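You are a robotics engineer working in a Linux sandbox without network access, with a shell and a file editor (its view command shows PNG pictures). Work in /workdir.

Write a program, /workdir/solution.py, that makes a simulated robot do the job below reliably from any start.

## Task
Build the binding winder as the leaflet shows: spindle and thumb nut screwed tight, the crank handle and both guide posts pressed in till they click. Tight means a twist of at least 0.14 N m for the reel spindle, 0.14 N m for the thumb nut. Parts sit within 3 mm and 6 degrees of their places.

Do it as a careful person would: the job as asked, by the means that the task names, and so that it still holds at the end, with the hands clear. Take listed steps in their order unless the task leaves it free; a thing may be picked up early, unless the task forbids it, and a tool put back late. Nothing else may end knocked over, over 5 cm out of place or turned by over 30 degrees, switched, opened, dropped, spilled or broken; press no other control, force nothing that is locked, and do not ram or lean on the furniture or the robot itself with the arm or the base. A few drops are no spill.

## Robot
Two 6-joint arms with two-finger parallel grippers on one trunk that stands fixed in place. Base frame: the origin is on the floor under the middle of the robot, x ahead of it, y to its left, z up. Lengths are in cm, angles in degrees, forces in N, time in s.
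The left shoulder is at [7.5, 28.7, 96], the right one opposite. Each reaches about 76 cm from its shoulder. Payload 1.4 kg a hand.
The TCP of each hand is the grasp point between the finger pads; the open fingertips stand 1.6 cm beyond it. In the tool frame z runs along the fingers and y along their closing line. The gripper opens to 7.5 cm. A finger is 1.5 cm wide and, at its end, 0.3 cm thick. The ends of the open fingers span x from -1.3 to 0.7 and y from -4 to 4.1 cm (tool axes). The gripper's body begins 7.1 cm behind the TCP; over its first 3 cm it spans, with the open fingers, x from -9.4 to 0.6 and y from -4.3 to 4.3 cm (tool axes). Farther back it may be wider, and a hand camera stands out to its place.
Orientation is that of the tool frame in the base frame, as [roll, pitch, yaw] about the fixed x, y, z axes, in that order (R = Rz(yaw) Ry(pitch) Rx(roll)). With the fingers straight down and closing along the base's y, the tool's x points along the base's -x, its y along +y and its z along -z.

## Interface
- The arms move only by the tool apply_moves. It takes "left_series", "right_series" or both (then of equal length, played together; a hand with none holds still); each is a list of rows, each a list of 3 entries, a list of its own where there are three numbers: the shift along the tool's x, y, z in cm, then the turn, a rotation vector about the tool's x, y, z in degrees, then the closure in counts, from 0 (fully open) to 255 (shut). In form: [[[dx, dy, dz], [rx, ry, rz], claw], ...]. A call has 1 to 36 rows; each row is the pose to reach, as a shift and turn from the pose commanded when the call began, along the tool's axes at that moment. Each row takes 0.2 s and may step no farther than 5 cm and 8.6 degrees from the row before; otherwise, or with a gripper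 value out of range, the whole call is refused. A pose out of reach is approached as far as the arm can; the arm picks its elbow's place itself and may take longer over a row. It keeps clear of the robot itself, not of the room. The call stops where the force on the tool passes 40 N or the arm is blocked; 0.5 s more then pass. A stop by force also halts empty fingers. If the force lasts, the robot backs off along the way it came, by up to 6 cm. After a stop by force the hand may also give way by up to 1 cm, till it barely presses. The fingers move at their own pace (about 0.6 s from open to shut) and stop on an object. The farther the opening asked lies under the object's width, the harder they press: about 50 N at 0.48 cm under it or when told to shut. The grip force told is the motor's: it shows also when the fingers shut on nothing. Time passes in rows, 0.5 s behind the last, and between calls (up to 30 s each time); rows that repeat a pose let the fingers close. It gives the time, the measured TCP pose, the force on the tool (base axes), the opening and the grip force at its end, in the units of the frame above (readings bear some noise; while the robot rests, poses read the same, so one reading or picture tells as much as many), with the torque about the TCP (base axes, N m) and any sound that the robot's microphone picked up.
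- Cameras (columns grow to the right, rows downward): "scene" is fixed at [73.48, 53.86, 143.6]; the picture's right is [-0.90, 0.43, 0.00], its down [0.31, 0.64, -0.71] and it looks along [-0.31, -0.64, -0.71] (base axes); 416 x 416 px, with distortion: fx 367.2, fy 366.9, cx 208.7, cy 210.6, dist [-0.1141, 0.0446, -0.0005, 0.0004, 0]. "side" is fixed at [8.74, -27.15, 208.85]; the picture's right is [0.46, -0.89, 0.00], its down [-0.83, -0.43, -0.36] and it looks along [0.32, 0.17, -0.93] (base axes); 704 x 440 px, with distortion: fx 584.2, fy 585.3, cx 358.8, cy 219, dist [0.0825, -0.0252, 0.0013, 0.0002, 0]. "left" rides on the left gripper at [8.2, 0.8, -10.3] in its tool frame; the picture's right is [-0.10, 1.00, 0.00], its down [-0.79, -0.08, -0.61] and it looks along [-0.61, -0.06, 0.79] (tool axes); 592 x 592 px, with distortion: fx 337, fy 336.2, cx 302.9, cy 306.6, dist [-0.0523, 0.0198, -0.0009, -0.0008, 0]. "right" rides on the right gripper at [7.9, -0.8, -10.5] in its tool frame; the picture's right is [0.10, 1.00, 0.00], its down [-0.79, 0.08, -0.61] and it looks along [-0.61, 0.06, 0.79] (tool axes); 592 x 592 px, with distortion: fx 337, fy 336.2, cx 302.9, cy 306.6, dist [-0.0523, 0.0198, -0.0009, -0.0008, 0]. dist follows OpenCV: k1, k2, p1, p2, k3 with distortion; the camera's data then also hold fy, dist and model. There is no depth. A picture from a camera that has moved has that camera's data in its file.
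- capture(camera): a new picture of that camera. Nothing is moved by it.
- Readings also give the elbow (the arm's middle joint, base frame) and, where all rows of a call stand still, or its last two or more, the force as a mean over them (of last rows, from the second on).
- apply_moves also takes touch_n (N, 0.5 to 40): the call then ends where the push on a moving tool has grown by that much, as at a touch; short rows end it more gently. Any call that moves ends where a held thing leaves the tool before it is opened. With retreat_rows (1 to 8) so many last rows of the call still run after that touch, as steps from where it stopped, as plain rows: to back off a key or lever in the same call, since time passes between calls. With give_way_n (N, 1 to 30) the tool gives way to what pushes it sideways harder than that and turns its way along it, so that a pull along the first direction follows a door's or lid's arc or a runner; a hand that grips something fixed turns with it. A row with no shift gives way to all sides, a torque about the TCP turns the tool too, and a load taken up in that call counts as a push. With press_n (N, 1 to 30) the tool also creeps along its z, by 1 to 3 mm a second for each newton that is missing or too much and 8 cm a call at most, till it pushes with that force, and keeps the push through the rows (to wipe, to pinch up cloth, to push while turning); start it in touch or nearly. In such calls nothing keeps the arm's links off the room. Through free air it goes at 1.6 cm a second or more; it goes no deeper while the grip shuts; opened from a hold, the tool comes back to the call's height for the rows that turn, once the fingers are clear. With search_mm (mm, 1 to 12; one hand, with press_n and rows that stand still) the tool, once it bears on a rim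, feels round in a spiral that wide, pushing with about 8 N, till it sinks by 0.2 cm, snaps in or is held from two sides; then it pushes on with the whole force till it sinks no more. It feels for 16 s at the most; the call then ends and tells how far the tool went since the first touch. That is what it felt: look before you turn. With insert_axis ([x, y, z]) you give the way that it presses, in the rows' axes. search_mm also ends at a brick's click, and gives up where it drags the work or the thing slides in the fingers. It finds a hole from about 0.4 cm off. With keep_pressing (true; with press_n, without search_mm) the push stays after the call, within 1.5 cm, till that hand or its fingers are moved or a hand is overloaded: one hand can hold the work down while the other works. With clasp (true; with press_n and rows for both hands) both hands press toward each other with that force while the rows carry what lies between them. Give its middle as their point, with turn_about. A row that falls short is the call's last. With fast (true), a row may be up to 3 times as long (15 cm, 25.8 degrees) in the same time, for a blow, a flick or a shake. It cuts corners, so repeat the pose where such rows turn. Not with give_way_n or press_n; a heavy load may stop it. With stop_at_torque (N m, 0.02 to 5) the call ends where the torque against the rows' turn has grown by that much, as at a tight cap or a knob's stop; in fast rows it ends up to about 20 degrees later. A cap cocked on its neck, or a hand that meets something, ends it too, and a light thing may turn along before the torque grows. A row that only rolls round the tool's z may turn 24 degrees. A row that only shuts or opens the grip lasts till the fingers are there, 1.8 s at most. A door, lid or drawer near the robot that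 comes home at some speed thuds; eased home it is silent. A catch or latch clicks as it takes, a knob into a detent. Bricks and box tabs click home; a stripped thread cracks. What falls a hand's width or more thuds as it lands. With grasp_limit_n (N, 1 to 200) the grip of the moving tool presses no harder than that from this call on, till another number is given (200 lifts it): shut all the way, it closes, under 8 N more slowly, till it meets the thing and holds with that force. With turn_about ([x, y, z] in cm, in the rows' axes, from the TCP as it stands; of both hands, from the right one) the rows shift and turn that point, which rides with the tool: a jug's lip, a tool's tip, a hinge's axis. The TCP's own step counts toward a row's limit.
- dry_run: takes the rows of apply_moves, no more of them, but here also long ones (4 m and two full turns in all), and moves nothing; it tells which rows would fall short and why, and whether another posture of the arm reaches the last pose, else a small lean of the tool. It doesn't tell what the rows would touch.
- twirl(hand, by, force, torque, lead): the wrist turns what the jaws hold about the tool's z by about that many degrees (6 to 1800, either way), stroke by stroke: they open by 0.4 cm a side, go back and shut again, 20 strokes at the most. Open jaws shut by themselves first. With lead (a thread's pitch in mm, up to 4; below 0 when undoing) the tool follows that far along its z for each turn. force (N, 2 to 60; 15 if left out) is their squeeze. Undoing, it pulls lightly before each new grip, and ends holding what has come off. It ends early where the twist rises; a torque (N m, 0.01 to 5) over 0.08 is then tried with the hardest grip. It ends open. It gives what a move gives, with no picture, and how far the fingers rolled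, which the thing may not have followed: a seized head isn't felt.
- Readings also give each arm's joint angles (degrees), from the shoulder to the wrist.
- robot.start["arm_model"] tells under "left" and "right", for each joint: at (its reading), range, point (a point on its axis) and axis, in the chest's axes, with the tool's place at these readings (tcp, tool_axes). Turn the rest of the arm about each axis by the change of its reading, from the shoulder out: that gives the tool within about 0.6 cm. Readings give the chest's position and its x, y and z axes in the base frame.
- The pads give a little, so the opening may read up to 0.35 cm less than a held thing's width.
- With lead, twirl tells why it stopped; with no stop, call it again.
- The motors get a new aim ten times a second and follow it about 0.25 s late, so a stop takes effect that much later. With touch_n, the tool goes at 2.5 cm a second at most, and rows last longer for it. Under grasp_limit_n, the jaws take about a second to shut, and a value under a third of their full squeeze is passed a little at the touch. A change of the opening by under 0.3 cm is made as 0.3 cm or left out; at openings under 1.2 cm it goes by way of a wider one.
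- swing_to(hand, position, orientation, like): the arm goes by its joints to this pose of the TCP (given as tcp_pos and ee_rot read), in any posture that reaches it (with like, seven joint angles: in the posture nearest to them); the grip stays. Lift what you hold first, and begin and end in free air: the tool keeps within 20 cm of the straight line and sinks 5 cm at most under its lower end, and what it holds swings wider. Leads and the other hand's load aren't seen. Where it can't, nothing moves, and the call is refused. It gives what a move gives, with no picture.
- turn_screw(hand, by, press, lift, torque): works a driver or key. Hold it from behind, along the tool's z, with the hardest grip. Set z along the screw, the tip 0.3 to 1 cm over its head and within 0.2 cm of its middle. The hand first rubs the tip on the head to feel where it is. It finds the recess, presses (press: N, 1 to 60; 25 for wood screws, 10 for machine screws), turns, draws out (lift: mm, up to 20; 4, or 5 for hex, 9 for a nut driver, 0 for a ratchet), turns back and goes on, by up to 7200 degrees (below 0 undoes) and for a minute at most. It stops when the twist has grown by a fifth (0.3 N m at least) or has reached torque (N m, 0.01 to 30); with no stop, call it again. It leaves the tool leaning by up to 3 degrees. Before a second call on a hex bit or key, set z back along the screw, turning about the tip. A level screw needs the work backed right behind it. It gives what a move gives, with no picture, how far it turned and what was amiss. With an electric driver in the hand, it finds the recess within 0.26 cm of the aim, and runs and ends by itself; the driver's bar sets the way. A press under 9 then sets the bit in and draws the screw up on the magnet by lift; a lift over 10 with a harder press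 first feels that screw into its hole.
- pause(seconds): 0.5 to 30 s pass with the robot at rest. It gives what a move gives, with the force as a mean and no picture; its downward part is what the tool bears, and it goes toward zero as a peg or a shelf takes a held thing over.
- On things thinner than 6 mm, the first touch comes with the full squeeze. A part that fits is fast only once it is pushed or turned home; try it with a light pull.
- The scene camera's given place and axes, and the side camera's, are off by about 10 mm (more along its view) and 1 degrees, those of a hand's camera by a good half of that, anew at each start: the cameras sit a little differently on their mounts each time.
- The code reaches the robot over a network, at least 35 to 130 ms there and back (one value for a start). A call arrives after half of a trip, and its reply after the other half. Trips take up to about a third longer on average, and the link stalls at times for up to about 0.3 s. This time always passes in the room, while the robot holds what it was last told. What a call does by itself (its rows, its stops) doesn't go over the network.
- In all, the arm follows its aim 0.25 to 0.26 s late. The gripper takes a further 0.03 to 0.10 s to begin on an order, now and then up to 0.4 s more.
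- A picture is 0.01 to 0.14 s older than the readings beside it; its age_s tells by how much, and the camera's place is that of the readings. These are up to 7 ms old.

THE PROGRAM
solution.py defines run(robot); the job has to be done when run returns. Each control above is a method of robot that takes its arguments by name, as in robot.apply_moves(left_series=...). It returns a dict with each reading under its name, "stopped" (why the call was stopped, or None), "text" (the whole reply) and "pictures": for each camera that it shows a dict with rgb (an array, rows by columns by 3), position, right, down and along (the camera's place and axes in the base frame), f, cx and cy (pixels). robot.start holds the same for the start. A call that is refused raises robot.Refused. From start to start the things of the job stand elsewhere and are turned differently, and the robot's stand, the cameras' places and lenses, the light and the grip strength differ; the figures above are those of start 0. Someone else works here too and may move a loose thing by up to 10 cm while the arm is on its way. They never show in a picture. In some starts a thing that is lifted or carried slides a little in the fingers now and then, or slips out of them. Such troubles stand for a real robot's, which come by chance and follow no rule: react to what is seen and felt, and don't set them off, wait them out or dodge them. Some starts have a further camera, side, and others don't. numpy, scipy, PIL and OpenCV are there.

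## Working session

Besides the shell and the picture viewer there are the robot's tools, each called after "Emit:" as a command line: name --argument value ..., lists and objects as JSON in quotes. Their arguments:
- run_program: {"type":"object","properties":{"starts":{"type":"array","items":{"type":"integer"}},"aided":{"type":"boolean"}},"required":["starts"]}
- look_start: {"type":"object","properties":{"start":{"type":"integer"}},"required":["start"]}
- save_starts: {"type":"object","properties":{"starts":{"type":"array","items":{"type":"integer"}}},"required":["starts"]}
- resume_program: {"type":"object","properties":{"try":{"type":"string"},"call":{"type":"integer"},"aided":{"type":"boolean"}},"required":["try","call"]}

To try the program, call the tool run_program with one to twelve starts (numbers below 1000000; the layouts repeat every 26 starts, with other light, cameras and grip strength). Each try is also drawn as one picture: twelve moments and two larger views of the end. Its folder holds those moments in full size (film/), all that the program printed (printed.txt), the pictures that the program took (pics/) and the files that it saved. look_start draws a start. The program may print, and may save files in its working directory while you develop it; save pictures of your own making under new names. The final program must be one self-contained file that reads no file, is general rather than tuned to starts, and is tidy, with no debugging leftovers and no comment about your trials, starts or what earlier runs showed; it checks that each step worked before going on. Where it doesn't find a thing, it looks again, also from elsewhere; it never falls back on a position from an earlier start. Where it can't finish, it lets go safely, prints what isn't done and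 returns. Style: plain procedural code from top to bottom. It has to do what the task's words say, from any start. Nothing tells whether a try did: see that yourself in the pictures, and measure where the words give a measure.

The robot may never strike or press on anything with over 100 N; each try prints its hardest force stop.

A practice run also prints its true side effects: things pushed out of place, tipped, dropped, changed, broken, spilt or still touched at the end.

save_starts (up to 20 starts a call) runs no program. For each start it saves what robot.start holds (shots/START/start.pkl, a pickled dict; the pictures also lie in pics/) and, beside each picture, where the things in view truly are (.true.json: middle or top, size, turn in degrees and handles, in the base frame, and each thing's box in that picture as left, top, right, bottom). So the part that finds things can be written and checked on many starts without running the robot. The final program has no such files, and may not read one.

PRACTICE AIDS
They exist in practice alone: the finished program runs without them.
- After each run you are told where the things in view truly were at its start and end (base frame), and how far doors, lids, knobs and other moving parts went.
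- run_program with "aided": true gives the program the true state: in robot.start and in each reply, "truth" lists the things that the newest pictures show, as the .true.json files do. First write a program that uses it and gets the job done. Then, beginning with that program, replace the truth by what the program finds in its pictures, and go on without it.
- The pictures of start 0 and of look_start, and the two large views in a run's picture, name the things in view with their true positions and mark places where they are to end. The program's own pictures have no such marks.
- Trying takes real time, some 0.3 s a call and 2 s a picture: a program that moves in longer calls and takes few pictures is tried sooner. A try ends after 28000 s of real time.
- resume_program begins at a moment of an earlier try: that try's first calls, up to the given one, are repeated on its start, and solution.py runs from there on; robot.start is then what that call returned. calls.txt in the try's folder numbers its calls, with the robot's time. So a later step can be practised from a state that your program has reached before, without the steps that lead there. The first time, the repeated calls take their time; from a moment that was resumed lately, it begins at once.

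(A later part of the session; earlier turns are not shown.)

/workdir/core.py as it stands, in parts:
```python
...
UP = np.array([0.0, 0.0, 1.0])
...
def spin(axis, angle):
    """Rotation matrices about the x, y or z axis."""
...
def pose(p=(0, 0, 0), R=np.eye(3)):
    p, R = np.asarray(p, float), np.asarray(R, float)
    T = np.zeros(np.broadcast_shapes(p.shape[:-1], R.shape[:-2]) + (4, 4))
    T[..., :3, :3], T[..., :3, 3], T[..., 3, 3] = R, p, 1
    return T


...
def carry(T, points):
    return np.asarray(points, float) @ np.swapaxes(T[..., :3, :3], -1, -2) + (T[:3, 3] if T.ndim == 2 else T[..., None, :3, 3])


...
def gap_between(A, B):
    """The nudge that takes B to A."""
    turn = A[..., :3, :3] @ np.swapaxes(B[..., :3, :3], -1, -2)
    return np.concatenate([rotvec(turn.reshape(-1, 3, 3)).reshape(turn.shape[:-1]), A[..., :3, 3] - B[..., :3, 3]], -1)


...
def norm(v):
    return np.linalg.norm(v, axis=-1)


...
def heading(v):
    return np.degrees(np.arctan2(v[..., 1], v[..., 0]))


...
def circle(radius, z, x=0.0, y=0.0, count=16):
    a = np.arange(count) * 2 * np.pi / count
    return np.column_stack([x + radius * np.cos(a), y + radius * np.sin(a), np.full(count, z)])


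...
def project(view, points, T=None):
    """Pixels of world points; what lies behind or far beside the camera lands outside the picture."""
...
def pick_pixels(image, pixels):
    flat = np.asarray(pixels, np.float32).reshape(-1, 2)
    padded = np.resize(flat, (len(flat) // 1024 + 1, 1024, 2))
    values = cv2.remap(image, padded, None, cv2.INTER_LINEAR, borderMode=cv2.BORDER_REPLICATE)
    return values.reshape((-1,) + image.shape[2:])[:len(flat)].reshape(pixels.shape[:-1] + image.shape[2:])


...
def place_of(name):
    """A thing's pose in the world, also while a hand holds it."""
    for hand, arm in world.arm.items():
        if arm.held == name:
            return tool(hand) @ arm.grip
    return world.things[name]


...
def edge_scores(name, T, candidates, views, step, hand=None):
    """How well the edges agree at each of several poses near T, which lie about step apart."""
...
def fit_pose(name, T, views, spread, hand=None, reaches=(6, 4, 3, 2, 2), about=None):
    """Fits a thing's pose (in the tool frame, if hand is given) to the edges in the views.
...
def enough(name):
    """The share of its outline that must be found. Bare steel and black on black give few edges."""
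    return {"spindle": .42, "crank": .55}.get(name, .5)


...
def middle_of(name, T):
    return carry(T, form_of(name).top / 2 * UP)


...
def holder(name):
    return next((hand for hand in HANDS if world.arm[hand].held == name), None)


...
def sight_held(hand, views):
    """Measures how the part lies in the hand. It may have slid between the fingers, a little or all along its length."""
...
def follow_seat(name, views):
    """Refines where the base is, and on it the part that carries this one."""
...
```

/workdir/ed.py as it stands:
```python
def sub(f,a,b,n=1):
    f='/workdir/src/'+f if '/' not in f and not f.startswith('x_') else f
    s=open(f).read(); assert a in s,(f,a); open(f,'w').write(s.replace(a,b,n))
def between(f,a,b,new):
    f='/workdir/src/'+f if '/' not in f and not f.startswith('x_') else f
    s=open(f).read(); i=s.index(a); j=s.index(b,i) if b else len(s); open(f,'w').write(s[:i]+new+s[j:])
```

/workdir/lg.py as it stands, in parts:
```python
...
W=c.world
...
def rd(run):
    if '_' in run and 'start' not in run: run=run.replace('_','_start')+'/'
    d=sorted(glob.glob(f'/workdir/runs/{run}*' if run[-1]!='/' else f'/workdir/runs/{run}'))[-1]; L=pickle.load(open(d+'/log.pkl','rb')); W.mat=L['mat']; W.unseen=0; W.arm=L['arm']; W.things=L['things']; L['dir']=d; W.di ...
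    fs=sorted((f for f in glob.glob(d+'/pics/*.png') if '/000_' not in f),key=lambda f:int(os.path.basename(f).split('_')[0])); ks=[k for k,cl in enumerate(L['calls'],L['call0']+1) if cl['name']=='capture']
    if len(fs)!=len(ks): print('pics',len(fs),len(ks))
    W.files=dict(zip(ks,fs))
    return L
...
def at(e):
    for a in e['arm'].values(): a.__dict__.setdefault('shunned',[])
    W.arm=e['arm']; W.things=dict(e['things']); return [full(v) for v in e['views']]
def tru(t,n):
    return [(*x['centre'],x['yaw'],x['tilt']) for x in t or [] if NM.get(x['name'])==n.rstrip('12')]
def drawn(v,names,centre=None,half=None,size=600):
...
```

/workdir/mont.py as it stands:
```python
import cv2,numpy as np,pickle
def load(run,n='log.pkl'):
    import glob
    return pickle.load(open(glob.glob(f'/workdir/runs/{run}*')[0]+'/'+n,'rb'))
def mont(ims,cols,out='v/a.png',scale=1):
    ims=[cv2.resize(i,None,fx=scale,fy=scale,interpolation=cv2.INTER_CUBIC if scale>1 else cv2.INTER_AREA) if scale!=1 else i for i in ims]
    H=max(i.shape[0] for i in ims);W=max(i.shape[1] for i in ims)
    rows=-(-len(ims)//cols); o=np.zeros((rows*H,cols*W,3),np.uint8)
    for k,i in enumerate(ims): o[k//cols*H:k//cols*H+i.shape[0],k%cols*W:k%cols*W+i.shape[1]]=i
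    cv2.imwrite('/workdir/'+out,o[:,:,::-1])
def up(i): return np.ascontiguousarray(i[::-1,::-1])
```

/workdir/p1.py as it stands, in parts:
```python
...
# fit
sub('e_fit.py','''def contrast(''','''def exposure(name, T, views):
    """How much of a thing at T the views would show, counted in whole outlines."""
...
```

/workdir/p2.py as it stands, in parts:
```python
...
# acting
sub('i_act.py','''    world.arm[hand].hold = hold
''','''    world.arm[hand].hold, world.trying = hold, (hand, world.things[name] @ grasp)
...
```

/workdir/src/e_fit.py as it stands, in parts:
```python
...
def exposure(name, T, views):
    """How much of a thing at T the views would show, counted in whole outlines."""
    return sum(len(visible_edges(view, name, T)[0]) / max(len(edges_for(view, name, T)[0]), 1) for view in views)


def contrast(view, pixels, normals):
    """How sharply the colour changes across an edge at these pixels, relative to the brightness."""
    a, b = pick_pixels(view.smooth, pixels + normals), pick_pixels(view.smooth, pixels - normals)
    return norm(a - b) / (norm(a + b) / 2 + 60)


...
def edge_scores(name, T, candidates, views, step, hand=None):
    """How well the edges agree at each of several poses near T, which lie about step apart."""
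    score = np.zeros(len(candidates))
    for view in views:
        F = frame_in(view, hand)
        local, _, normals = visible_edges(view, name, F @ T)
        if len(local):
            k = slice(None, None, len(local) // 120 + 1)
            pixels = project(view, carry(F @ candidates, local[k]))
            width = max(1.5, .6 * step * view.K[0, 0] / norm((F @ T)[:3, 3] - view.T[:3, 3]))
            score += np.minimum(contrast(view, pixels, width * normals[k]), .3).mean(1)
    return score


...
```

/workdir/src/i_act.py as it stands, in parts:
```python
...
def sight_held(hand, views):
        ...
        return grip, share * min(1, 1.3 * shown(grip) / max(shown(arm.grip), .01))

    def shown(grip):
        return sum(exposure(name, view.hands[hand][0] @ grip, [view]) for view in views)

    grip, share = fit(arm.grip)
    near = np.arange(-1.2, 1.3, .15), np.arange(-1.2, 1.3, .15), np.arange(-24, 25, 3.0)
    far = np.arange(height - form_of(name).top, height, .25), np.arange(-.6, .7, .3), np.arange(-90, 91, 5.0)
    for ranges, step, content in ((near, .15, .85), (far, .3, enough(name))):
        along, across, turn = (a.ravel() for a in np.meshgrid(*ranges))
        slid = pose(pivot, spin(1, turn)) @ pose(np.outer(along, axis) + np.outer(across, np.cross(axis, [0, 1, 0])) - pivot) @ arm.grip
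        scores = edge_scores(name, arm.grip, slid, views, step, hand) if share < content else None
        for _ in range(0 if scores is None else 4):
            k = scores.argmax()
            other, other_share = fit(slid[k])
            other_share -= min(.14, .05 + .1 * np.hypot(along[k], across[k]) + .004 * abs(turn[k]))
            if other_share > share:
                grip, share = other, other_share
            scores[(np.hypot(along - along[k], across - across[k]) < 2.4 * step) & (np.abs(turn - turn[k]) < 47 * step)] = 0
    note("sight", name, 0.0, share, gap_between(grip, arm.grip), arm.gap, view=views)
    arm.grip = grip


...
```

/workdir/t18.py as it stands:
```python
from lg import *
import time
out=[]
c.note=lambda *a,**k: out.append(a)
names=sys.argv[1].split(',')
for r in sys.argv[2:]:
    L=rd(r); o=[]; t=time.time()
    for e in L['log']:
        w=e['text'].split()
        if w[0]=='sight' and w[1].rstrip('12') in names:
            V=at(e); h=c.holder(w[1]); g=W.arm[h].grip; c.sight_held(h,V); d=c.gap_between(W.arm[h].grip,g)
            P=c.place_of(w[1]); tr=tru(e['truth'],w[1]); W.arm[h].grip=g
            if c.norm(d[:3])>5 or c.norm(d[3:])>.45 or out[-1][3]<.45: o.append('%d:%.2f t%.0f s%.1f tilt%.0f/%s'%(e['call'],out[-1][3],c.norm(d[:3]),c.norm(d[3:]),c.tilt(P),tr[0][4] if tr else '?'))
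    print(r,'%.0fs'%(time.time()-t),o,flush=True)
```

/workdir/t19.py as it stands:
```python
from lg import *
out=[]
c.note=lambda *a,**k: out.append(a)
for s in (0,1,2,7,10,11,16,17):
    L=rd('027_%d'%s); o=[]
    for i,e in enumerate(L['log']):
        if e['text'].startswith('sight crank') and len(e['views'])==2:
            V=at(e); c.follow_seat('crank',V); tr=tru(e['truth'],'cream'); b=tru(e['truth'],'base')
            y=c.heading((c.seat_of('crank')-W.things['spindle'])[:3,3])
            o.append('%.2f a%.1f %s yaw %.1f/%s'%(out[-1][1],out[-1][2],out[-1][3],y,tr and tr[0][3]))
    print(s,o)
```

```bash
cd /workdir; cat > t20.py <<'E'
from lg import *
ims=[]
for r,k,n in (('027_1',79,'spindle'),('027_2',63,'spindle'),('027_17',64,'spindle'),('027_0',595,'crank')):
    L=rd(r); e=[e for e in L['log'] if e['call']==k and e['text'].startswith('sight')][0]; V=at(e); h=c.holder(n); g=W.arm[h].grip; c.sight_held(h,V); print(e['text'],c.gap_between(W.arm[h].grip,g),c.middle_of(n,c.place_of(n)),tru(e['truth'],n))
    if n=='crank': c.follow_seat(n,V)
    for v in V: ims.append(drawn(v,[n,'cream'] if n=='crank' else [n],c.carry(c.place_of(n),[0,0,0 if n=='crank' else 3]),3 if n=='crank' else 6,380))
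mont(ims,4)
E
python3 t20.py
```

```text
sight spindle 0.41 0.41 [-0.08  2.74  0.38  0.1  -0.02 -0.13] 1.11 [ 0.13 -1.34 -0.54 -0.15 -0.02  1.33] [52.01 -4.19 86.25] [(51.5, -2.5, 86.4, 85.0, 4)]
sight spindle 0.42 0.51 [-0.13  1.    0.36  0.42 -0.07 -1.21] 1.10 [-0.24  0.23  0.62  0.47 -0.02 -1.09] [60.71  1.89 85.44] [(60.8, 1.9, 85.5, -169.0, 1)]
sight spindle 0.49 0.49 [-0.    0.89  0.01  0.16 -0.01 -0.28] 1.10 [ 0.16  2.63 -0.4   0.31 -0.08 -0.65] [46.61  3.39 85.34] [(46.3, 2.4, 85.3, 150.0, 3)]
sight crank 0.73 0.73 [ 0.01  0.19 -0.05 -0.07 -0.01  0.08] 1.72 [ 0.01  0.21 -0.06 -0.07 -0.01  0.08] [ 55.73 -11.73  89.79] [(56.3, -12.2, 89.7, 157.0, 3)]
```

View /workdir/v/a.png

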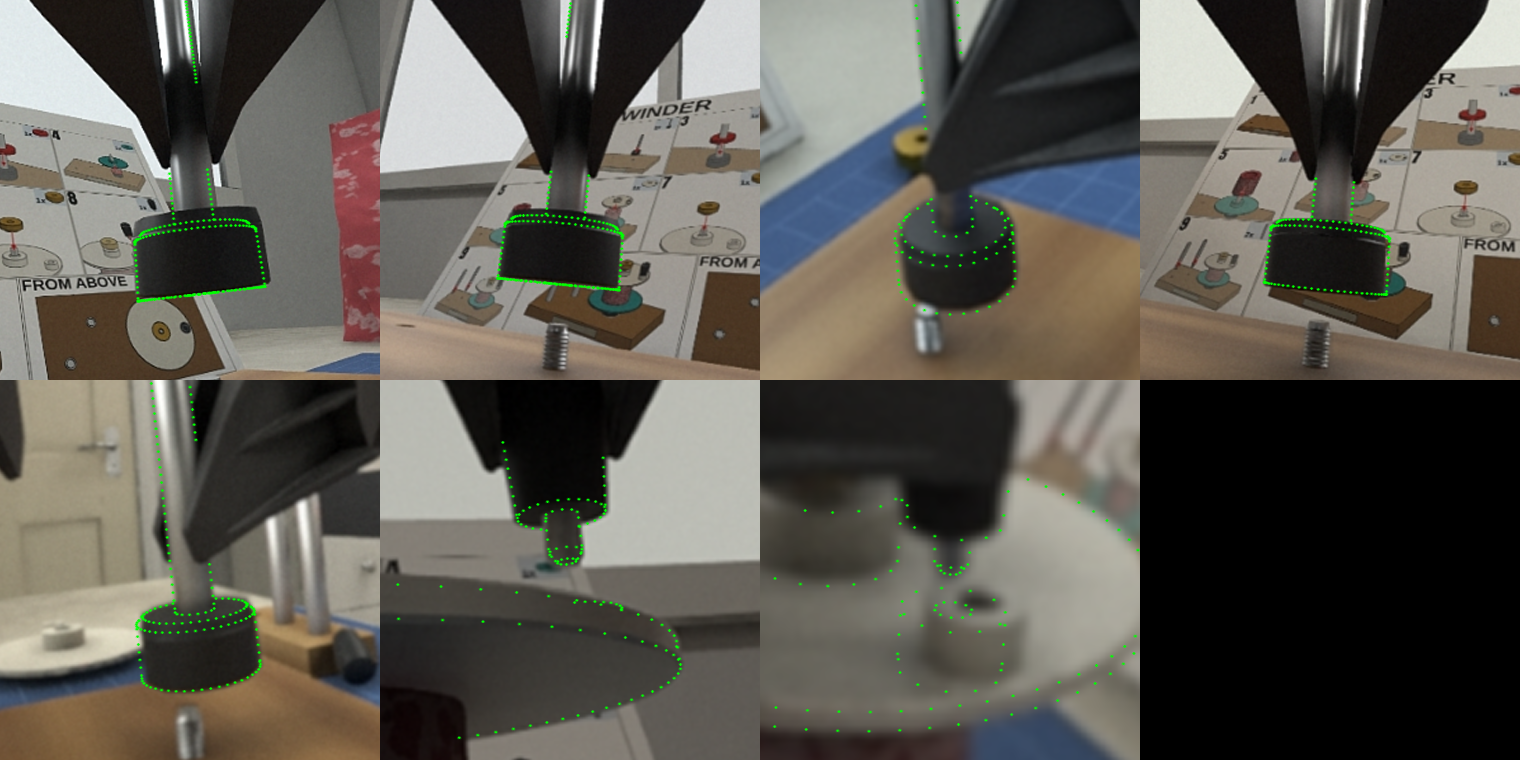

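```bash
cd /workdir; cat > p3.py <<'E'
from ed import *
sub('e_fit.py','''            score += np.minimum(contrast(view, pixels, width * normals[k]), .3).mean(1)''','''            score += np.minimum(contrast(view, pixels, width * normals[k]), .3).mean(1) * min(1, 2 * exposure(name, F @ T, [view]))''')
sub('i_act.py','for ranges, step, content in ((near, .15, .85), (far, .3, enough(name))):','for ranges, step, content, doubt in ((near, .15, .85, 1), (far, .3, enough(name), .13)):')
sub('i_act.py','other_share -= min(.14, .05 + .1 * np.hypot(along[k], across[k]) + .004 * abs(turn[k]))','''moved = gap_between(other, arm.grip)
            other_share -= min(doubt, .04 + .1 * norm(carry(other, height * UP) - pivot) + .004 * norm(moved[:3]))''')
E
python3 p3.py; ./mk.sh x_dbg.py; python3 t19.py & python3 t18.py spindle,crank 027_3 027_0 027_1 027_2 027_16 027_17; wait
```

```text
0 ['0.47 a3.0 [ 0.    0.03 -0.01] yaw -90.2/-84.0', '0.79 a4.5 [-0.04  0.08  0.04] yaw -88.4/-89.0', '0.76 a2.2 [-0.03 -0.01  0.04] yaw -90.3/-88.0', '0.70 a-21.0 [ 0.01 -0.01  0.  ] yaw -111.2/-110.0']
1 ['0.81 a-3.8 [0.11 0.05 0.04] yaw -92.7/-93.0']
2 ['0.75 a-0.8 [ 0.06  0.01 -0.  ] yaw -93.0/-92.0']
7 ['0.87 a-0.8 [-0.04 -0.03 -0.01] yaw -92.8/-94.0']
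10 ['0.81 a-6.0 [-0.07  0.02  0.02] yaw -99.2/-99.0', '0.73 a0.0 [-0.    0.05  0.02] yaw -94.1/-94.0', '0.67 a-3.0 [ 0.02 -0.01  0.01] yaw -96.4/-94.0']
11 ['0.84 a-4.5 [-0.04 -0.02  0.01] yaw -96.3/-95.0']
16 ['0.88 a-0.8 [-0.02 -0.02  0.03] yaw -91.9/-91.0']
17 ['0.71 a-2.2 [ 0.02 -0.02 -0.  ] yaw -93.2/-93.0']
027_3 4s ['57:0.50 t6 s0.7 tilt92/97', '59:0.51 t6 s4.8 tilt4/0', '63:0.40 t3 s4.7 tilt1/0', '85:0.54 t2 s4.8 tilt2/0', '89:0.43 t7 s5.0 tilt2/0', '119:0.53 t1 s4.7 tilt3/0', '123:0.36 t8 s4.1 tilt4/0', '148:0.54 t5 s4.2 tilt8/0', '152:0.40 t4 s4.2 tilt1/0']
027_0 5s ['74:0.53 t1 s0.5 tilt98/97', '600:0.52 t25 s0.9 tilt26/4', '602:0.47 t5 s0.5 tilt5/3', '608:0.56 t6 s0.5 tilt6/11', '638:0.54 t31 s0.7 tilt31/28', '649:0.52 t5 s0.5 tilt5/4']
027_1 1s ['79:0.46 t1 s1.3 tilt1/4', '83:0.60 t8 s0.5 tilt7/7']
027_2 2s ['63:0.50 t1 s1.2 tilt1/1']
027_16 2s ['564:0.46 t25 s0.8 tilt26/5', '566:0.63 t17 s0.6 tilt16/14']
027_17 2s ['56:0.54 t1 s0.6 tilt98/97']
```

```bash
cd /workdir; cat > t21.py <<'E'
from lg import *
L=rd('027_0'); e=[e for e in L['log'] if e['call']==595 and e['text'].startswith('sight')][0]; V=at(e)
ang=np.arange(-6,16,1.5); T=W.things['cream']; turns=T@c.pose(R=c.spin(2,ang)); print(c.heading(T[:3,0]),ang)
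for v in V: print(c.exposure('socket',T,[v]),c.edge_scores('socket',T,turns,[v],.06)*10)
v=V[1]; P=c.carry(turns,np.vstack([c.SOCKET,c.circle(.52,2.05,4.5,0,8)])); b=c.pick_pixels(v.smooth,c.project(v,P)).sum(-1); print((b[:,1:].mean(1)-b[:,0])/(b[:,1:].mean(1)+60))
for a in (3,6,9):
    F,s=c.fit_pose('socket',T@c.pose(R=c.spin(2,a)),V,[.01,.01,.01,.2,.2,.05],reaches=(3,2,2)); print(a,s,c.carry(F,c.SOCKET)-c.carry(T,c.SOCKET))
E
python3 t21.py
```

```text
-91.95531829261463 [-6.  -4.5 -3.  -1.5  0.   1.5  3.   4.5  6.   7.5  9.  10.5 12.  13.5 15. ]
1.0 [0.83 0.92 1.02 1.35 1.72 1.79 1.48 0.89 0.36 0.12 0.05 0.06 0.15 0.22 0.36]
1.0 [0.66 0.7  0.69 0.68 0.83 0.96 1.02 1.1  1.43 1.63 1.52 1.19 0.89 0.86 0.83]
[-0.1  -0.03  0.05  0.07  0.02 -0.03 -0.01  0.09  0.22  0.31  0.33  0.25  0.14  0.02 -0.05]
3 0.46511627906976744 [ 0.21 -0.04  0.  ]
6 0.6923076923076923 [0.59 0.04 0.01]
9 0.8387096774193549 [0.64 0.08 0.  ]
```

```bash
cd /workdir && ls && wc -l src/* x_dbg.py && cat mk.sh && ls tries 2>/dev/null | tail -20
```

```text
body.py
cal1.pkl
cal1.py
cal2.py
cal3.pkl
cal3.py
core.py
dbg.py
dims.py
ed.py
ev.py
jq.py
kin.py
lg.py
lib0.py
mk.sh
mont.py
o1.txt
o2.txt
old
p1.py
p2.py
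p3.py
pics
plot.py
replay.py
rt.py
runs
sh.py
shots
solution.py
src
st.py
start0
sv.py
t1.py
t10.py
t11.py
t12.py
t13.py
t14.py
t15.py
t16.py
t17.py
t18.py
t19.py
t2.py
t20.py
t21.py
t3.py
t4.py
t5.py
t6.py
t7.py
t8.py
t9.py
tr.py
v
vis.py
x_dbg.py
x_e.py
x_survey.py
   108 src/a_head.py
   317 src/b_arm.py
   135 src/c_shapes.py
   216 src/d_grid.py
   122 src/e_fit.py
   186 src/f_space.py
   348 src/g_survey.py
   193 src/h_plan.py
   156 src/i_act.py
   143 src/j_fit_on.py
   105 src/k_screw.py
   134 src/l_main.py
    95 x_dbg.py
  2258 total
#!/bin/bash
# usage: mk.sh [extra files]  -> solution.py ; core.py is the same without extras
cd /workdir; cat src/*.py > core.py; cat src/*.py "$@" > solution.py; python3 -c "import ast;ast.parse(open('solution.py').read())"
```

```bash
cd /workdir && cat src/a_head.py src/b_arm.py
```

```text
"""Builds the binding winder: spindle, spacer, flanges, roll, nut, crank handle and guide posts.

Lengths are in cm, angles in degrees. The grid of the cutting mat is the reference for everything:
each hand picture is located on it, which also calibrates the arm that carries the camera.
"""
from types import SimpleNamespace

import cv2
import numpy as np
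from scipy.ndimage import binary_fill_holes, gaussian_filter
from scipy.optimize import least_squares
from scipy.spatial import ConvexHull, cKDTree
from scipy.spatial.transform import Rotation

HANDS = ("left", "right")
OTHER = {"left": "right", "right": "left"}
SIDE = {"left": 1, "right": -1}
UP = np.array([0.0, 0.0, 1.0])
MAT_Z = 74.3
MAT_HALF = np.array([18.5, 38.0])
CELL = 2.54

world = SimpleNamespace()


class Trouble(Exception):
    """A step did not work."""


# ---------------------------------------------------------------- poses

def spin(axis, angle):
    """Rotation matrices about the x, y or z axis."""
    a = np.radians(np.asarray(angle, float))
    R = np.zeros(a.shape + (3, 3))
    i, j = (axis + 1) % 3, (axis + 2) % 3
    R[..., axis, axis] = 1
    R[..., i, i] = R[..., j, j] = np.cos(a)
    R[..., j, i] = np.sin(a)
    R[..., i, j] = -np.sin(a)
    return R


def rot(vector):
    return Rotation.from_rotvec(np.asarray(vector, float), degrees=True).as_matrix()


def rotvec(R):
    return Rotation.from_matrix(R).as_rotvec(degrees=True)


def pose(p=(0, 0, 0), R=np.eye(3)):
    p, R = np.asarray(p, float), np.asarray(R, float)
    T = np.zeros(np.broadcast_shapes(p.shape[:-1], R.shape[:-2]) + (4, 4))
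    T[..., :3, :3], T[..., :3, 3], T[..., 3, 3] = R, p, 1
    return T


def inv(T):
    return np.linalg.inv(T)


def carry(T, points):
    return np.asarray(points, float) @ np.swapaxes(T[..., :3, :3], -1, -2) + (T[:3, 3] if T.ndim == 2 else T[..., None, :3, 3])


def shifted(T, by):
    return pose(by) @ T


def nudged(T, d):
    """T turned about its own origin by d[:3] and shifted by d[3:], both in world axes."""
    return pose(T[..., :3, 3] + d[..., 3:], rot(d[..., :3]) @ T[..., :3, :3])


def gap_between(A, B):
    """The nudge that takes B to A."""
    turn = A[..., :3, :3] @ np.swapaxes(B[..., :3, :3], -1, -2)
    return np.concatenate([rotvec(turn.reshape(-1, 3, 3)).reshape(turn.shape[:-1]), A[..., :3, 3] - B[..., :3, 3]], -1)


def turned(T, point, vector):
    return pose(point, rot(vector)) @ pose(-np.asarray(point, float)) @ T


def norm(v):
    return np.linalg.norm(v, axis=-1)


def unit(v):
    return v / np.maximum(norm(v), 1e-9)[..., None]


def wrap(angle):
    return (angle + 180) % 360 - 180


def heading(v):
    return np.degrees(np.arctan2(v[..., 1], v[..., 0]))


def tilt(T):
    return np.degrees(np.arccos(np.clip(T[2, 2], -1, 1)))


def tool_axes(azimuth, pitch):
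    """Fingers leaning by pitch from straight down toward azimuth, closing along a level line."""
    return spin(2, azimuth) @ spin(1, 180 - np.asarray(pitch, float))


# ---------------------------------------------------------------- the arms

# The error model of an arm: joint offsets, sag per N m, play, shoulder mount, camera mount.
ERROR_MEAN = np.array([0, 0, 0, 0, 0, 0, 0, .05, .05, .5, .55, .03, -.16, -.06, -.03, -.04, -.1, -.1,
                       0, -.8, 0, 0, 0, -.3, 0, 0, 0, 0, 0, 0])
ERROR_SPREAD = np.array([.01, .6, 1, 2.5, 1.2, 2.5, .001, .02, .06, .12, .15, .03, .03, .02, .02, .02, .03, .03,
                         .5, .6, 1.2, 2, 2, .5, .7, .7, .7, .6, .6, .6])
JOINT_NOISE = np.array([.07, .04, .04, .06, .07, .07])
LAG_MEAN = np.array([1, 1, 1, 1, 1, 1, 0, 0, -.15, 0, 0, 0, 0, -.01, 0, -.4, -.85, 0, .4])
LAG_SPREAD = np.array([.2, .1, .15, .15, .15, .2, .05, .15, .15, .15, .1, .1, 0, .02, .02, .3, .3, 0, .4])
RIPPLE = np.array([.12, .16, .26, .22, .14, .17])
STIFFNESS = np.radians([80, 80, 80, 10, 10, 10])


def shoulder(hand):
    return np.array([6.0, 30.0 * SIDE[hand], 96.0])


def chain(hand, q):
    """Tool poses, points on the joints' axes and those axes, for joint angles q."""
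    q = np.asarray(q, float)
    A = spin(2, q[..., 0])
    B = A @ spin(1, q[..., 1])
    C = B @ spin(1, q[..., 2] - 90)
    D = C @ spin(1, q[..., 3])
    E = D @ spin(2, q[..., 4])
    R = E @ spin(0, q[..., 5]) @ spin(1, 90)
    top = shoulder(hand) + 2 * A[..., 0]
    elbow = top + 26.4 * B[..., 2]
    wrist = elbow + C @ [24.5, 0, 6]
    neck = wrist + 7.4 * D[..., 0]
    points = np.stack([top - 2 * A[..., 0], top, elbow, wrist, neck, neck], -2)
    axes = np.stack([A[..., 2], A[..., 1], A[..., 1], A[..., 1], D[..., 2], E[..., 0]], -2)
    return pose(neck + R @ [4.4, 0, 16.635], R), points, axes


def solve(hand, T):
    """Joint angles for tool poses, and how many degrees are left to the nearest limit."""
    R = T[..., :3, :3]
    w = T[..., :3, 3] - R @ [4.4, 0, 16.635] - shoulder(hand)
    q1 = heading(w)
    M = spin(2, -q1) @ R
    z, x = M[..., 2], M[..., 0]
    dip = np.arctan2(-z[..., 2], z[..., 0])
    dip = np.where(dip < -np.pi / 2, dip + 2 * np.pi, dip)
    out, high = norm(w[..., :2]) - 2 - 7.4 * np.cos(dip), w[..., 2] + 7.4 * np.sin(dip)
    span = np.hypot(out, high)
    bend = np.arccos(np.clip((span ** 2 - 26.4 ** 2 - 25.224 ** 2) / (2 * 26.4 * 25.224), -1, 1))
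    q2 = np.degrees(np.arctan2(out, high) - np.arctan2(25.224 * np.sin(bend), 26.4 + 25.224 * np.cos(bend)))
    q3 = np.degrees(bend) + 13.76
    x0 = np.stack([-np.sin(dip), 0 * dip, -np.cos(dip)], -1)
    roll = np.arctan2((x * np.cross(z, x0)).sum(-1), (x * x0).sum(-1))
    q = np.stack([q1, q2, q3, np.degrees(dip) + 90 - q2 - q3, np.degrees(np.arcsin(np.clip(z[..., 1], -1, 1))), np.degrees(roll)], -1)
    room = np.min([(51.5 - span) * 5, 165 - q3, 88 - abs(q[..., 3]), 75 - abs(q[..., 4]), 118 - abs(q[..., 5]), 100 - abs(q1), q2 + 45], axis=0)
    return q, room


def jacobian(hand, q, point=None):
    """Turn (degrees) and shift (cm) of a point on the tool per degree of each joint."""
    T, points, axes = chain(hand, q)
    point = T[:3, 3] if point is None else point
    return np.vstack([axes.T, np.radians(np.cross(axes, point - points)).T])


def weight_torques(hand, q):
    """Roughly what gravity asks of each joint, in N m."""
    T, points, axes = chain(hand, q)
    hand_mass = T[..., :3, 3] - T[..., :3, :3] @ [2.4, 0, 7.6]
    places = np.stack([points[..., 2, :], points[..., 3, :], hand_mass], -2)
    beyond = np.array([[0, 0, 0], [1.2, 1.1, 1], [0, 1.1, 1], [0, 0, 1], [0, 0, 1], [0, 0, 1]])
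    levers = beyond @ places - beyond.sum(1)[:, None] * points
    return -0.098 * (np.cross(levers, UP) * axes).sum(-1)


def true_tool(hand, q, side, x):
    """Where the tool really is at joint readings q, with the play taken up to that side."""
    T = chain(hand, q + x[..., :6] + x[..., 6:12] * weight_torques(hand, q) + x[..., 12:18] * side)[0]
    return shoulder_error(hand, x) @ T


def shoulder_error(hand, x):
    return pose(shoulder(hand) + x[..., 21:24], rot(x[..., 18:21])) @ pose(-shoulder(hand))


def camera_mount(hand, x):
    return nudged(world.arm[hand].mount, x[..., 24:30])


def joints_for(hand, T):
    """The joint readings at which the tool really is at T, and the room left to the limits."""
    x = world.arm[hand].error
    q, room = solve(hand, inv(shoulder_error(hand, x)) @ T)
    q = q - x[:6] - x[6:12] * weight_torques(hand, q)
    return q, np.minimum(room, np.minimum(118 - abs(q[..., 5]), 88 - abs(q[..., 3])))


def tool(hand):
    arm = world.arm[hand]
    return true_tool(hand, arm.q + arm.slack, arm.side, arm.error)


def read_pose(reply, hand):
    return pose(reply[hand + "_tcp_pos"], Rotation.from_euler("xyz", reply[hand + "_ee_rot"], degrees=True).as_matrix())


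def read_joints(reply, hand):
    """The joint readings, sharpened by the finer reading of the tool's place."""
    q = (np.array(reply[hand + "_joint angles"])[[0, 1, 3, 4, 5, 6]] - [0, 0, 0, 0, 90, 0])
    q = q * [-SIDE[hand], 1, 1, 1, SIDE[hand], -SIDE[hand]]
    weight = 1 / np.array([.035] * 3 + [.006] * 3)
    A = np.vstack([jacobian(hand, q) * weight[:, None], np.eye(6) / .03])
    b = np.r_[gap_between(read_pose(reply, hand), chain(hand, q)[0]) * weight, np.zeros(6)]
    return q + np.linalg.lstsq(A, b, rcond=None)[0]


def take_readings(reply):
    for hand, arm in world.arm.items():
        if hand + "_tcp_pos" in reply:
            q = read_joints(reply, hand)
            arm.side = np.clip(arm.side + (q - arm.q) / .17, -1, 1)
            arm.slack = arm.slack * np.exp(-np.abs(q - arm.q) / [1, 6, 6, 6, 1, 1])
            arm.q, arm.gap = q, reply[hand + "_finger_gap"]
            arm.force = np.array(reply[hand + "_force"])
    world.reply = reply


def wake(robot):
    world.robot, world.arm, world.arms_apart = robot, {}, 5.8
    for hand in HANDS:
        T, q = read_pose(robot.start, hand), read_joints(robot.start, hand)
        world.arm[hand] = SimpleNamespace(
            q=q, aim=q.copy(), side=np.zeros(6), slack=np.zeros(6), lead=np.zeros(6),
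            lag=LAG_MEAN.copy(), lag_spread=np.diag(LAG_SPREAD ** 2), opening=7.5, held=None, hold=None, grip=None,
            error=ERROR_MEAN.copy(), spread=np.diag(ERROR_SPREAD ** 2), sights=[], shunned=[],
            mount=inv(T) @ make_view(robot.start["pictures"][hand]).T)
    take_readings(robot.start)


def push_terms(hand, q, point=None):
    """By how much each joint's aim must lie ahead per N of push at a point of the tool."""
    return np.degrees(jacobian(hand, q, point)[3:].T) / 100 / STIFFNESS[:, None]


def lag_terms(hand, q, lead):
    """What makes the joints trail their aims: friction, bias, the arm's weight and that of the held part."""
    load = weight_torques(hand, q)
    friction = np.array([.31, .5, 1, .72, .63, .7]) + np.array([0, .085, 0, .15, .4, 0]) * np.abs(load)
    return np.column_stack([np.diag(lead * friction), np.eye(6), np.diag(load), push_terms(hand, q)[:, 2] * (world.arm[hand].held is not None)])


def learn_lag(hand, sliding):
    arm = world.arm[hand]
    H = lag_terms(hand, arm.q, arm.lead)[sliding]
    arm.lag_spread = arm.lag_spread + np.diag((LAG_SPREAD / 12) ** 2)
    gain = arm.lag_spread @ H.T @ np.linalg.inv(H @ arm.lag_spread @ H.T + np.diag(RIPPLE[sliding] ** 2))
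    arm.lag = arm.lag + gain @ np.clip((arm.aim - arm.q)[sliding] - H @ arm.lag, -1, 1)
    arm.lag_spread = arm.lag_spread - gain @ H @ arm.lag_spread


def rest(hand):
    """Sets the arm's aim to where it is, which leaves no doubt about the aim."""
    arm = world.arm[hand]
    arm.aim, arm.lead, T = arm.q, np.zeros(6), chain(hand, arm.q)[0]
    try:
        take_readings(world.robot.swing_to(hand=hand, position=T[:3, 3].tolist(), like=world.reply[hand + "_joint angles"],
                                           orientation=Rotation.from_matrix(T[:3, :3]).as_euler("xyz", degrees=True).tolist()))
    except world.robot.Refused:
        note("REFUSED")
        pass


def check_grips():
    """Notices when the fingers have shut where a part should be. It is then expected on the mat below."""
    for hand, arm in world.arm.items():
        if arm.held and arm.gap < .45 * min(arm.hold.width, 1.4):
            name, T = arm.held, place_of(arm.held)
            world.things[name], arm.held = shifted(T, (MAT_Z - T[2, 3]) * UP), None
            raise Trouble("the " + name + " slipped out of the fingers")


def send(hand, aims, openings, **options):
    """Plays joint aims, one per row."""
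    arm = world.arm[hand]
    path, gaps = [arm.aim], [arm.opening]
    for aim, opening in zip(aims, np.broadcast_to(openings, len(aims))):
        step = gap_between(chain(hand, aim)[0], chain(hand, path[-1])[0])
        count = int(max(norm(step[:3]) / 7.5, norm(step[3:]) / 4.3)) + 1
        path += list(np.linspace(path[-1], aim, count + 1)[1:])
        gaps += [opening] * count
    for first in range(1, len(path), 36):
        T = inv(chain(hand, arm.aim)[0]) @ chain(hand, path[first:first + 36])[0]
        rows = [[t[:3, 3].tolist(), rotvec(t[:3, :3]).tolist(), int(round(255 - 34 * np.clip(gap, 0, 7.5)))]
                for t, gap in zip(T, gaps[first:])]
        reply = world.robot.apply_moves(**{hand + "_series": rows}, **options)
        arm.aim, arm.opening = path[first + len(rows) - 1], gaps[first + len(rows) - 1]
        take_readings(reply)
        if "snap" in str(reply.get("heard")) and arm.held:
            world.clicked.add(arm.held)
        short = "out of reach" in reply["text"]
        world.arms_apart += 1.5 * ("meet the other arm" in reply["text"] and world.arms_apart < 7)
        world.halted = reply["stopped"]
        if reply["stopped"]:
            world.arm[OTHER[hand]].aim = world.arm[OTHER[hand]].q
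        if reply["stopped"] or short:
            note("STOP", hand, reply["stopped"] or [v for k, v in reply.items() if "out of reach" in k], arm.gap)
            rest(hand)
        check_grips()
        if reply["stopped"] or short:
            return False
    return True


def aims_for(hand, path, push=None):
    """Aims for a path of joint readings: ahead by the lag, and by what a push (N) needs."""
    arm, aims = world.arm[hand], []
    before = arm.q
    for q, force in zip(path, np.broadcast_to(0.0 if push is None else push, (len(path), 3))):
        arm.lead = np.clip(arm.lead * np.where(np.abs(q - before) > 1e-4, 1, .5) + (q - before) / .05, -1, 1)
        aims.append(q + lag_terms(hand, q, arm.lead) @ arm.lag + push_terms(hand, q) @ force)
        before = q
    return np.array(aims)


def drive(hand, path, opening=None, push=None):
    """Follows joint readings, one per row."""
    arm = world.arm[hand]
    start, side = arm.q, arm.side
    for step in np.diff(np.vstack([start, path]), axis=0):
        side = np.clip(side + step / .17, -1, 1)
    done = send(hand, aims_for(hand, path, push), arm.opening if opening is None else opening)
    arm.side = np.where(np.abs(path - start).max(0) > 1, side, arm.side)
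    if done and push is None:
        learn_lag(hand, (np.abs(arm.lead) == 1) & (((arm.q - start) * arm.lead > .15) | ((path[-1] - arm.q) * arm.lead > 0)))
    return done


def paced(hand, path, speed, ease=True):
    """The joint path in rows of at most speed cm, slowing down toward its end."""
    path = np.asarray(path)
    T = chain(hand, path)[0]
    steps = gap_between(T[1:], T[:-1])
    length = np.r_[0, np.cumsum(np.max([norm(steps[:, 3:]), norm(steps[:, :3]) / 2, np.abs(np.diff(path, axis=0)).max(1) / 2.5], axis=0) + 1e-9)]
    marks, step = [length[-1]], min(speed, .12) if ease else speed
    while marks[-1] - step > .3 * step:
        marks.append(marks[-1] - step)
        step = min(speed, step * 1.5, max(.6, .6 * marks[-1]))
    return np.column_stack([np.interp(marks[::-1], length, column) for column in path.T])


def line(A, B):
    """Poses along the straight way from A to B."""
    d = gap_between(B, A)
    count = int(max(norm(d[3:]), norm(d[:3]) / 3)) + 2
    return nudged(A, np.linspace(0, 1, count + 1)[:, None] * d)


def joint_path(hand, poses):
    """Joint readings along tool poses, starting from the present ones and allowing for the play."""
    arm = world.arm[hand]
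    path, room = joints_for(hand, np.asarray(poses))
    if room[1:].min() < min(0, room[0]) - .2:
        raise Trouble("out of reach")
    side = arm.side
    for i in range(1, len(path)):
        side = np.clip(side + (path[i] - path[i - 1] + (arm.error[12:18] * side + arm.slack) * -(i > 1)) / .17, -1, 1)
        path[i] -= arm.error[12:18] * side + arm.slack
    path[0] = arm.q
    return path


def glide(hand, goal, speed):
    """Takes the tool straight to a pose."""
    drive(hand, paced(hand, joint_path(hand, line(tool(hand), goal)), speed))
    if world.halted or norm(tool(hand)[:3, 3] - goal[:3, 3]) > 1.5:
        raise Trouble("the " + hand + " hand is held back")


def set_fingers(hand, opening, force=None, rows=2):
    options = {} if force is None else {"grasp_limit_n": force}
    return send(hand, [world.arm[hand].aim] * rows, opening, **options)


def sinking(hand, point):
    """The way a point on the tool goes per cm that the shoulder alone lowers it, and the degrees that takes."""
    way = jacobian(hand, world.arm[hand].q, point)[3:, 1]
    return way / -way[2], -1 / way[2]


def home_in(hand, goal, point, tolerance=.05, high=0.0, height_tolerance=.2):
    """Brings the tool near a pose by small moves of few joints; what counts most is where the given point of it is sideways.

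    With high, it stops that far above, such that the shoulder alone will lower it onto the pose."""
    arm, local = world.arm[hand], carry(inv(goal), point)
    for attempt in range(12):
        here = carry(tool(hand), local)
        down = sinking(hand, here)[0]
        W = np.diag(1 / np.array([1.0, 1.0, 2.5, tolerance, tolerance, height_tolerance]))
        W[3:5, 5] = down[:2] / tolerance * (high > 0)
        miss = W @ np.r_[gap_between(goal, tool(hand))[:3], point - high * down - here]
        if max(norm(miss[:2]), abs(miss[2]), norm(miss[3:5]), abs(miss[5])) < 1 + attempt / 12:
            return attempt
        J, best = W @ jacobian(hand, arm.q, here), (np.inf, None)
        for choice in range(1, 64):
            moving = (choice >> np.arange(6)) & 1
            A = J * moving
            step = np.linalg.solve(A.T @ A + np.eye(6) * .3, A.T @ miss)
            best = min(best, (((miss - A @ step) ** 2).sum() + .3 * (step ** 2).sum() + ((.6 * A * RIPPLE) ** 2).sum(), step), key=lambda b: b[0])
        step = best[1]
        step = step - arm.error[12:18] * (np.sign(step) - arm.side) * (step != 0)
        drive(hand, arm.q + np.outer([.5, .85, 1], step))
        if world.halted:
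            break
    if world.halted or norm(miss[3:5]) * tolerance > .4:
        raise Trouble("the " + hand + " hand does not get to its place")
    return -1
```

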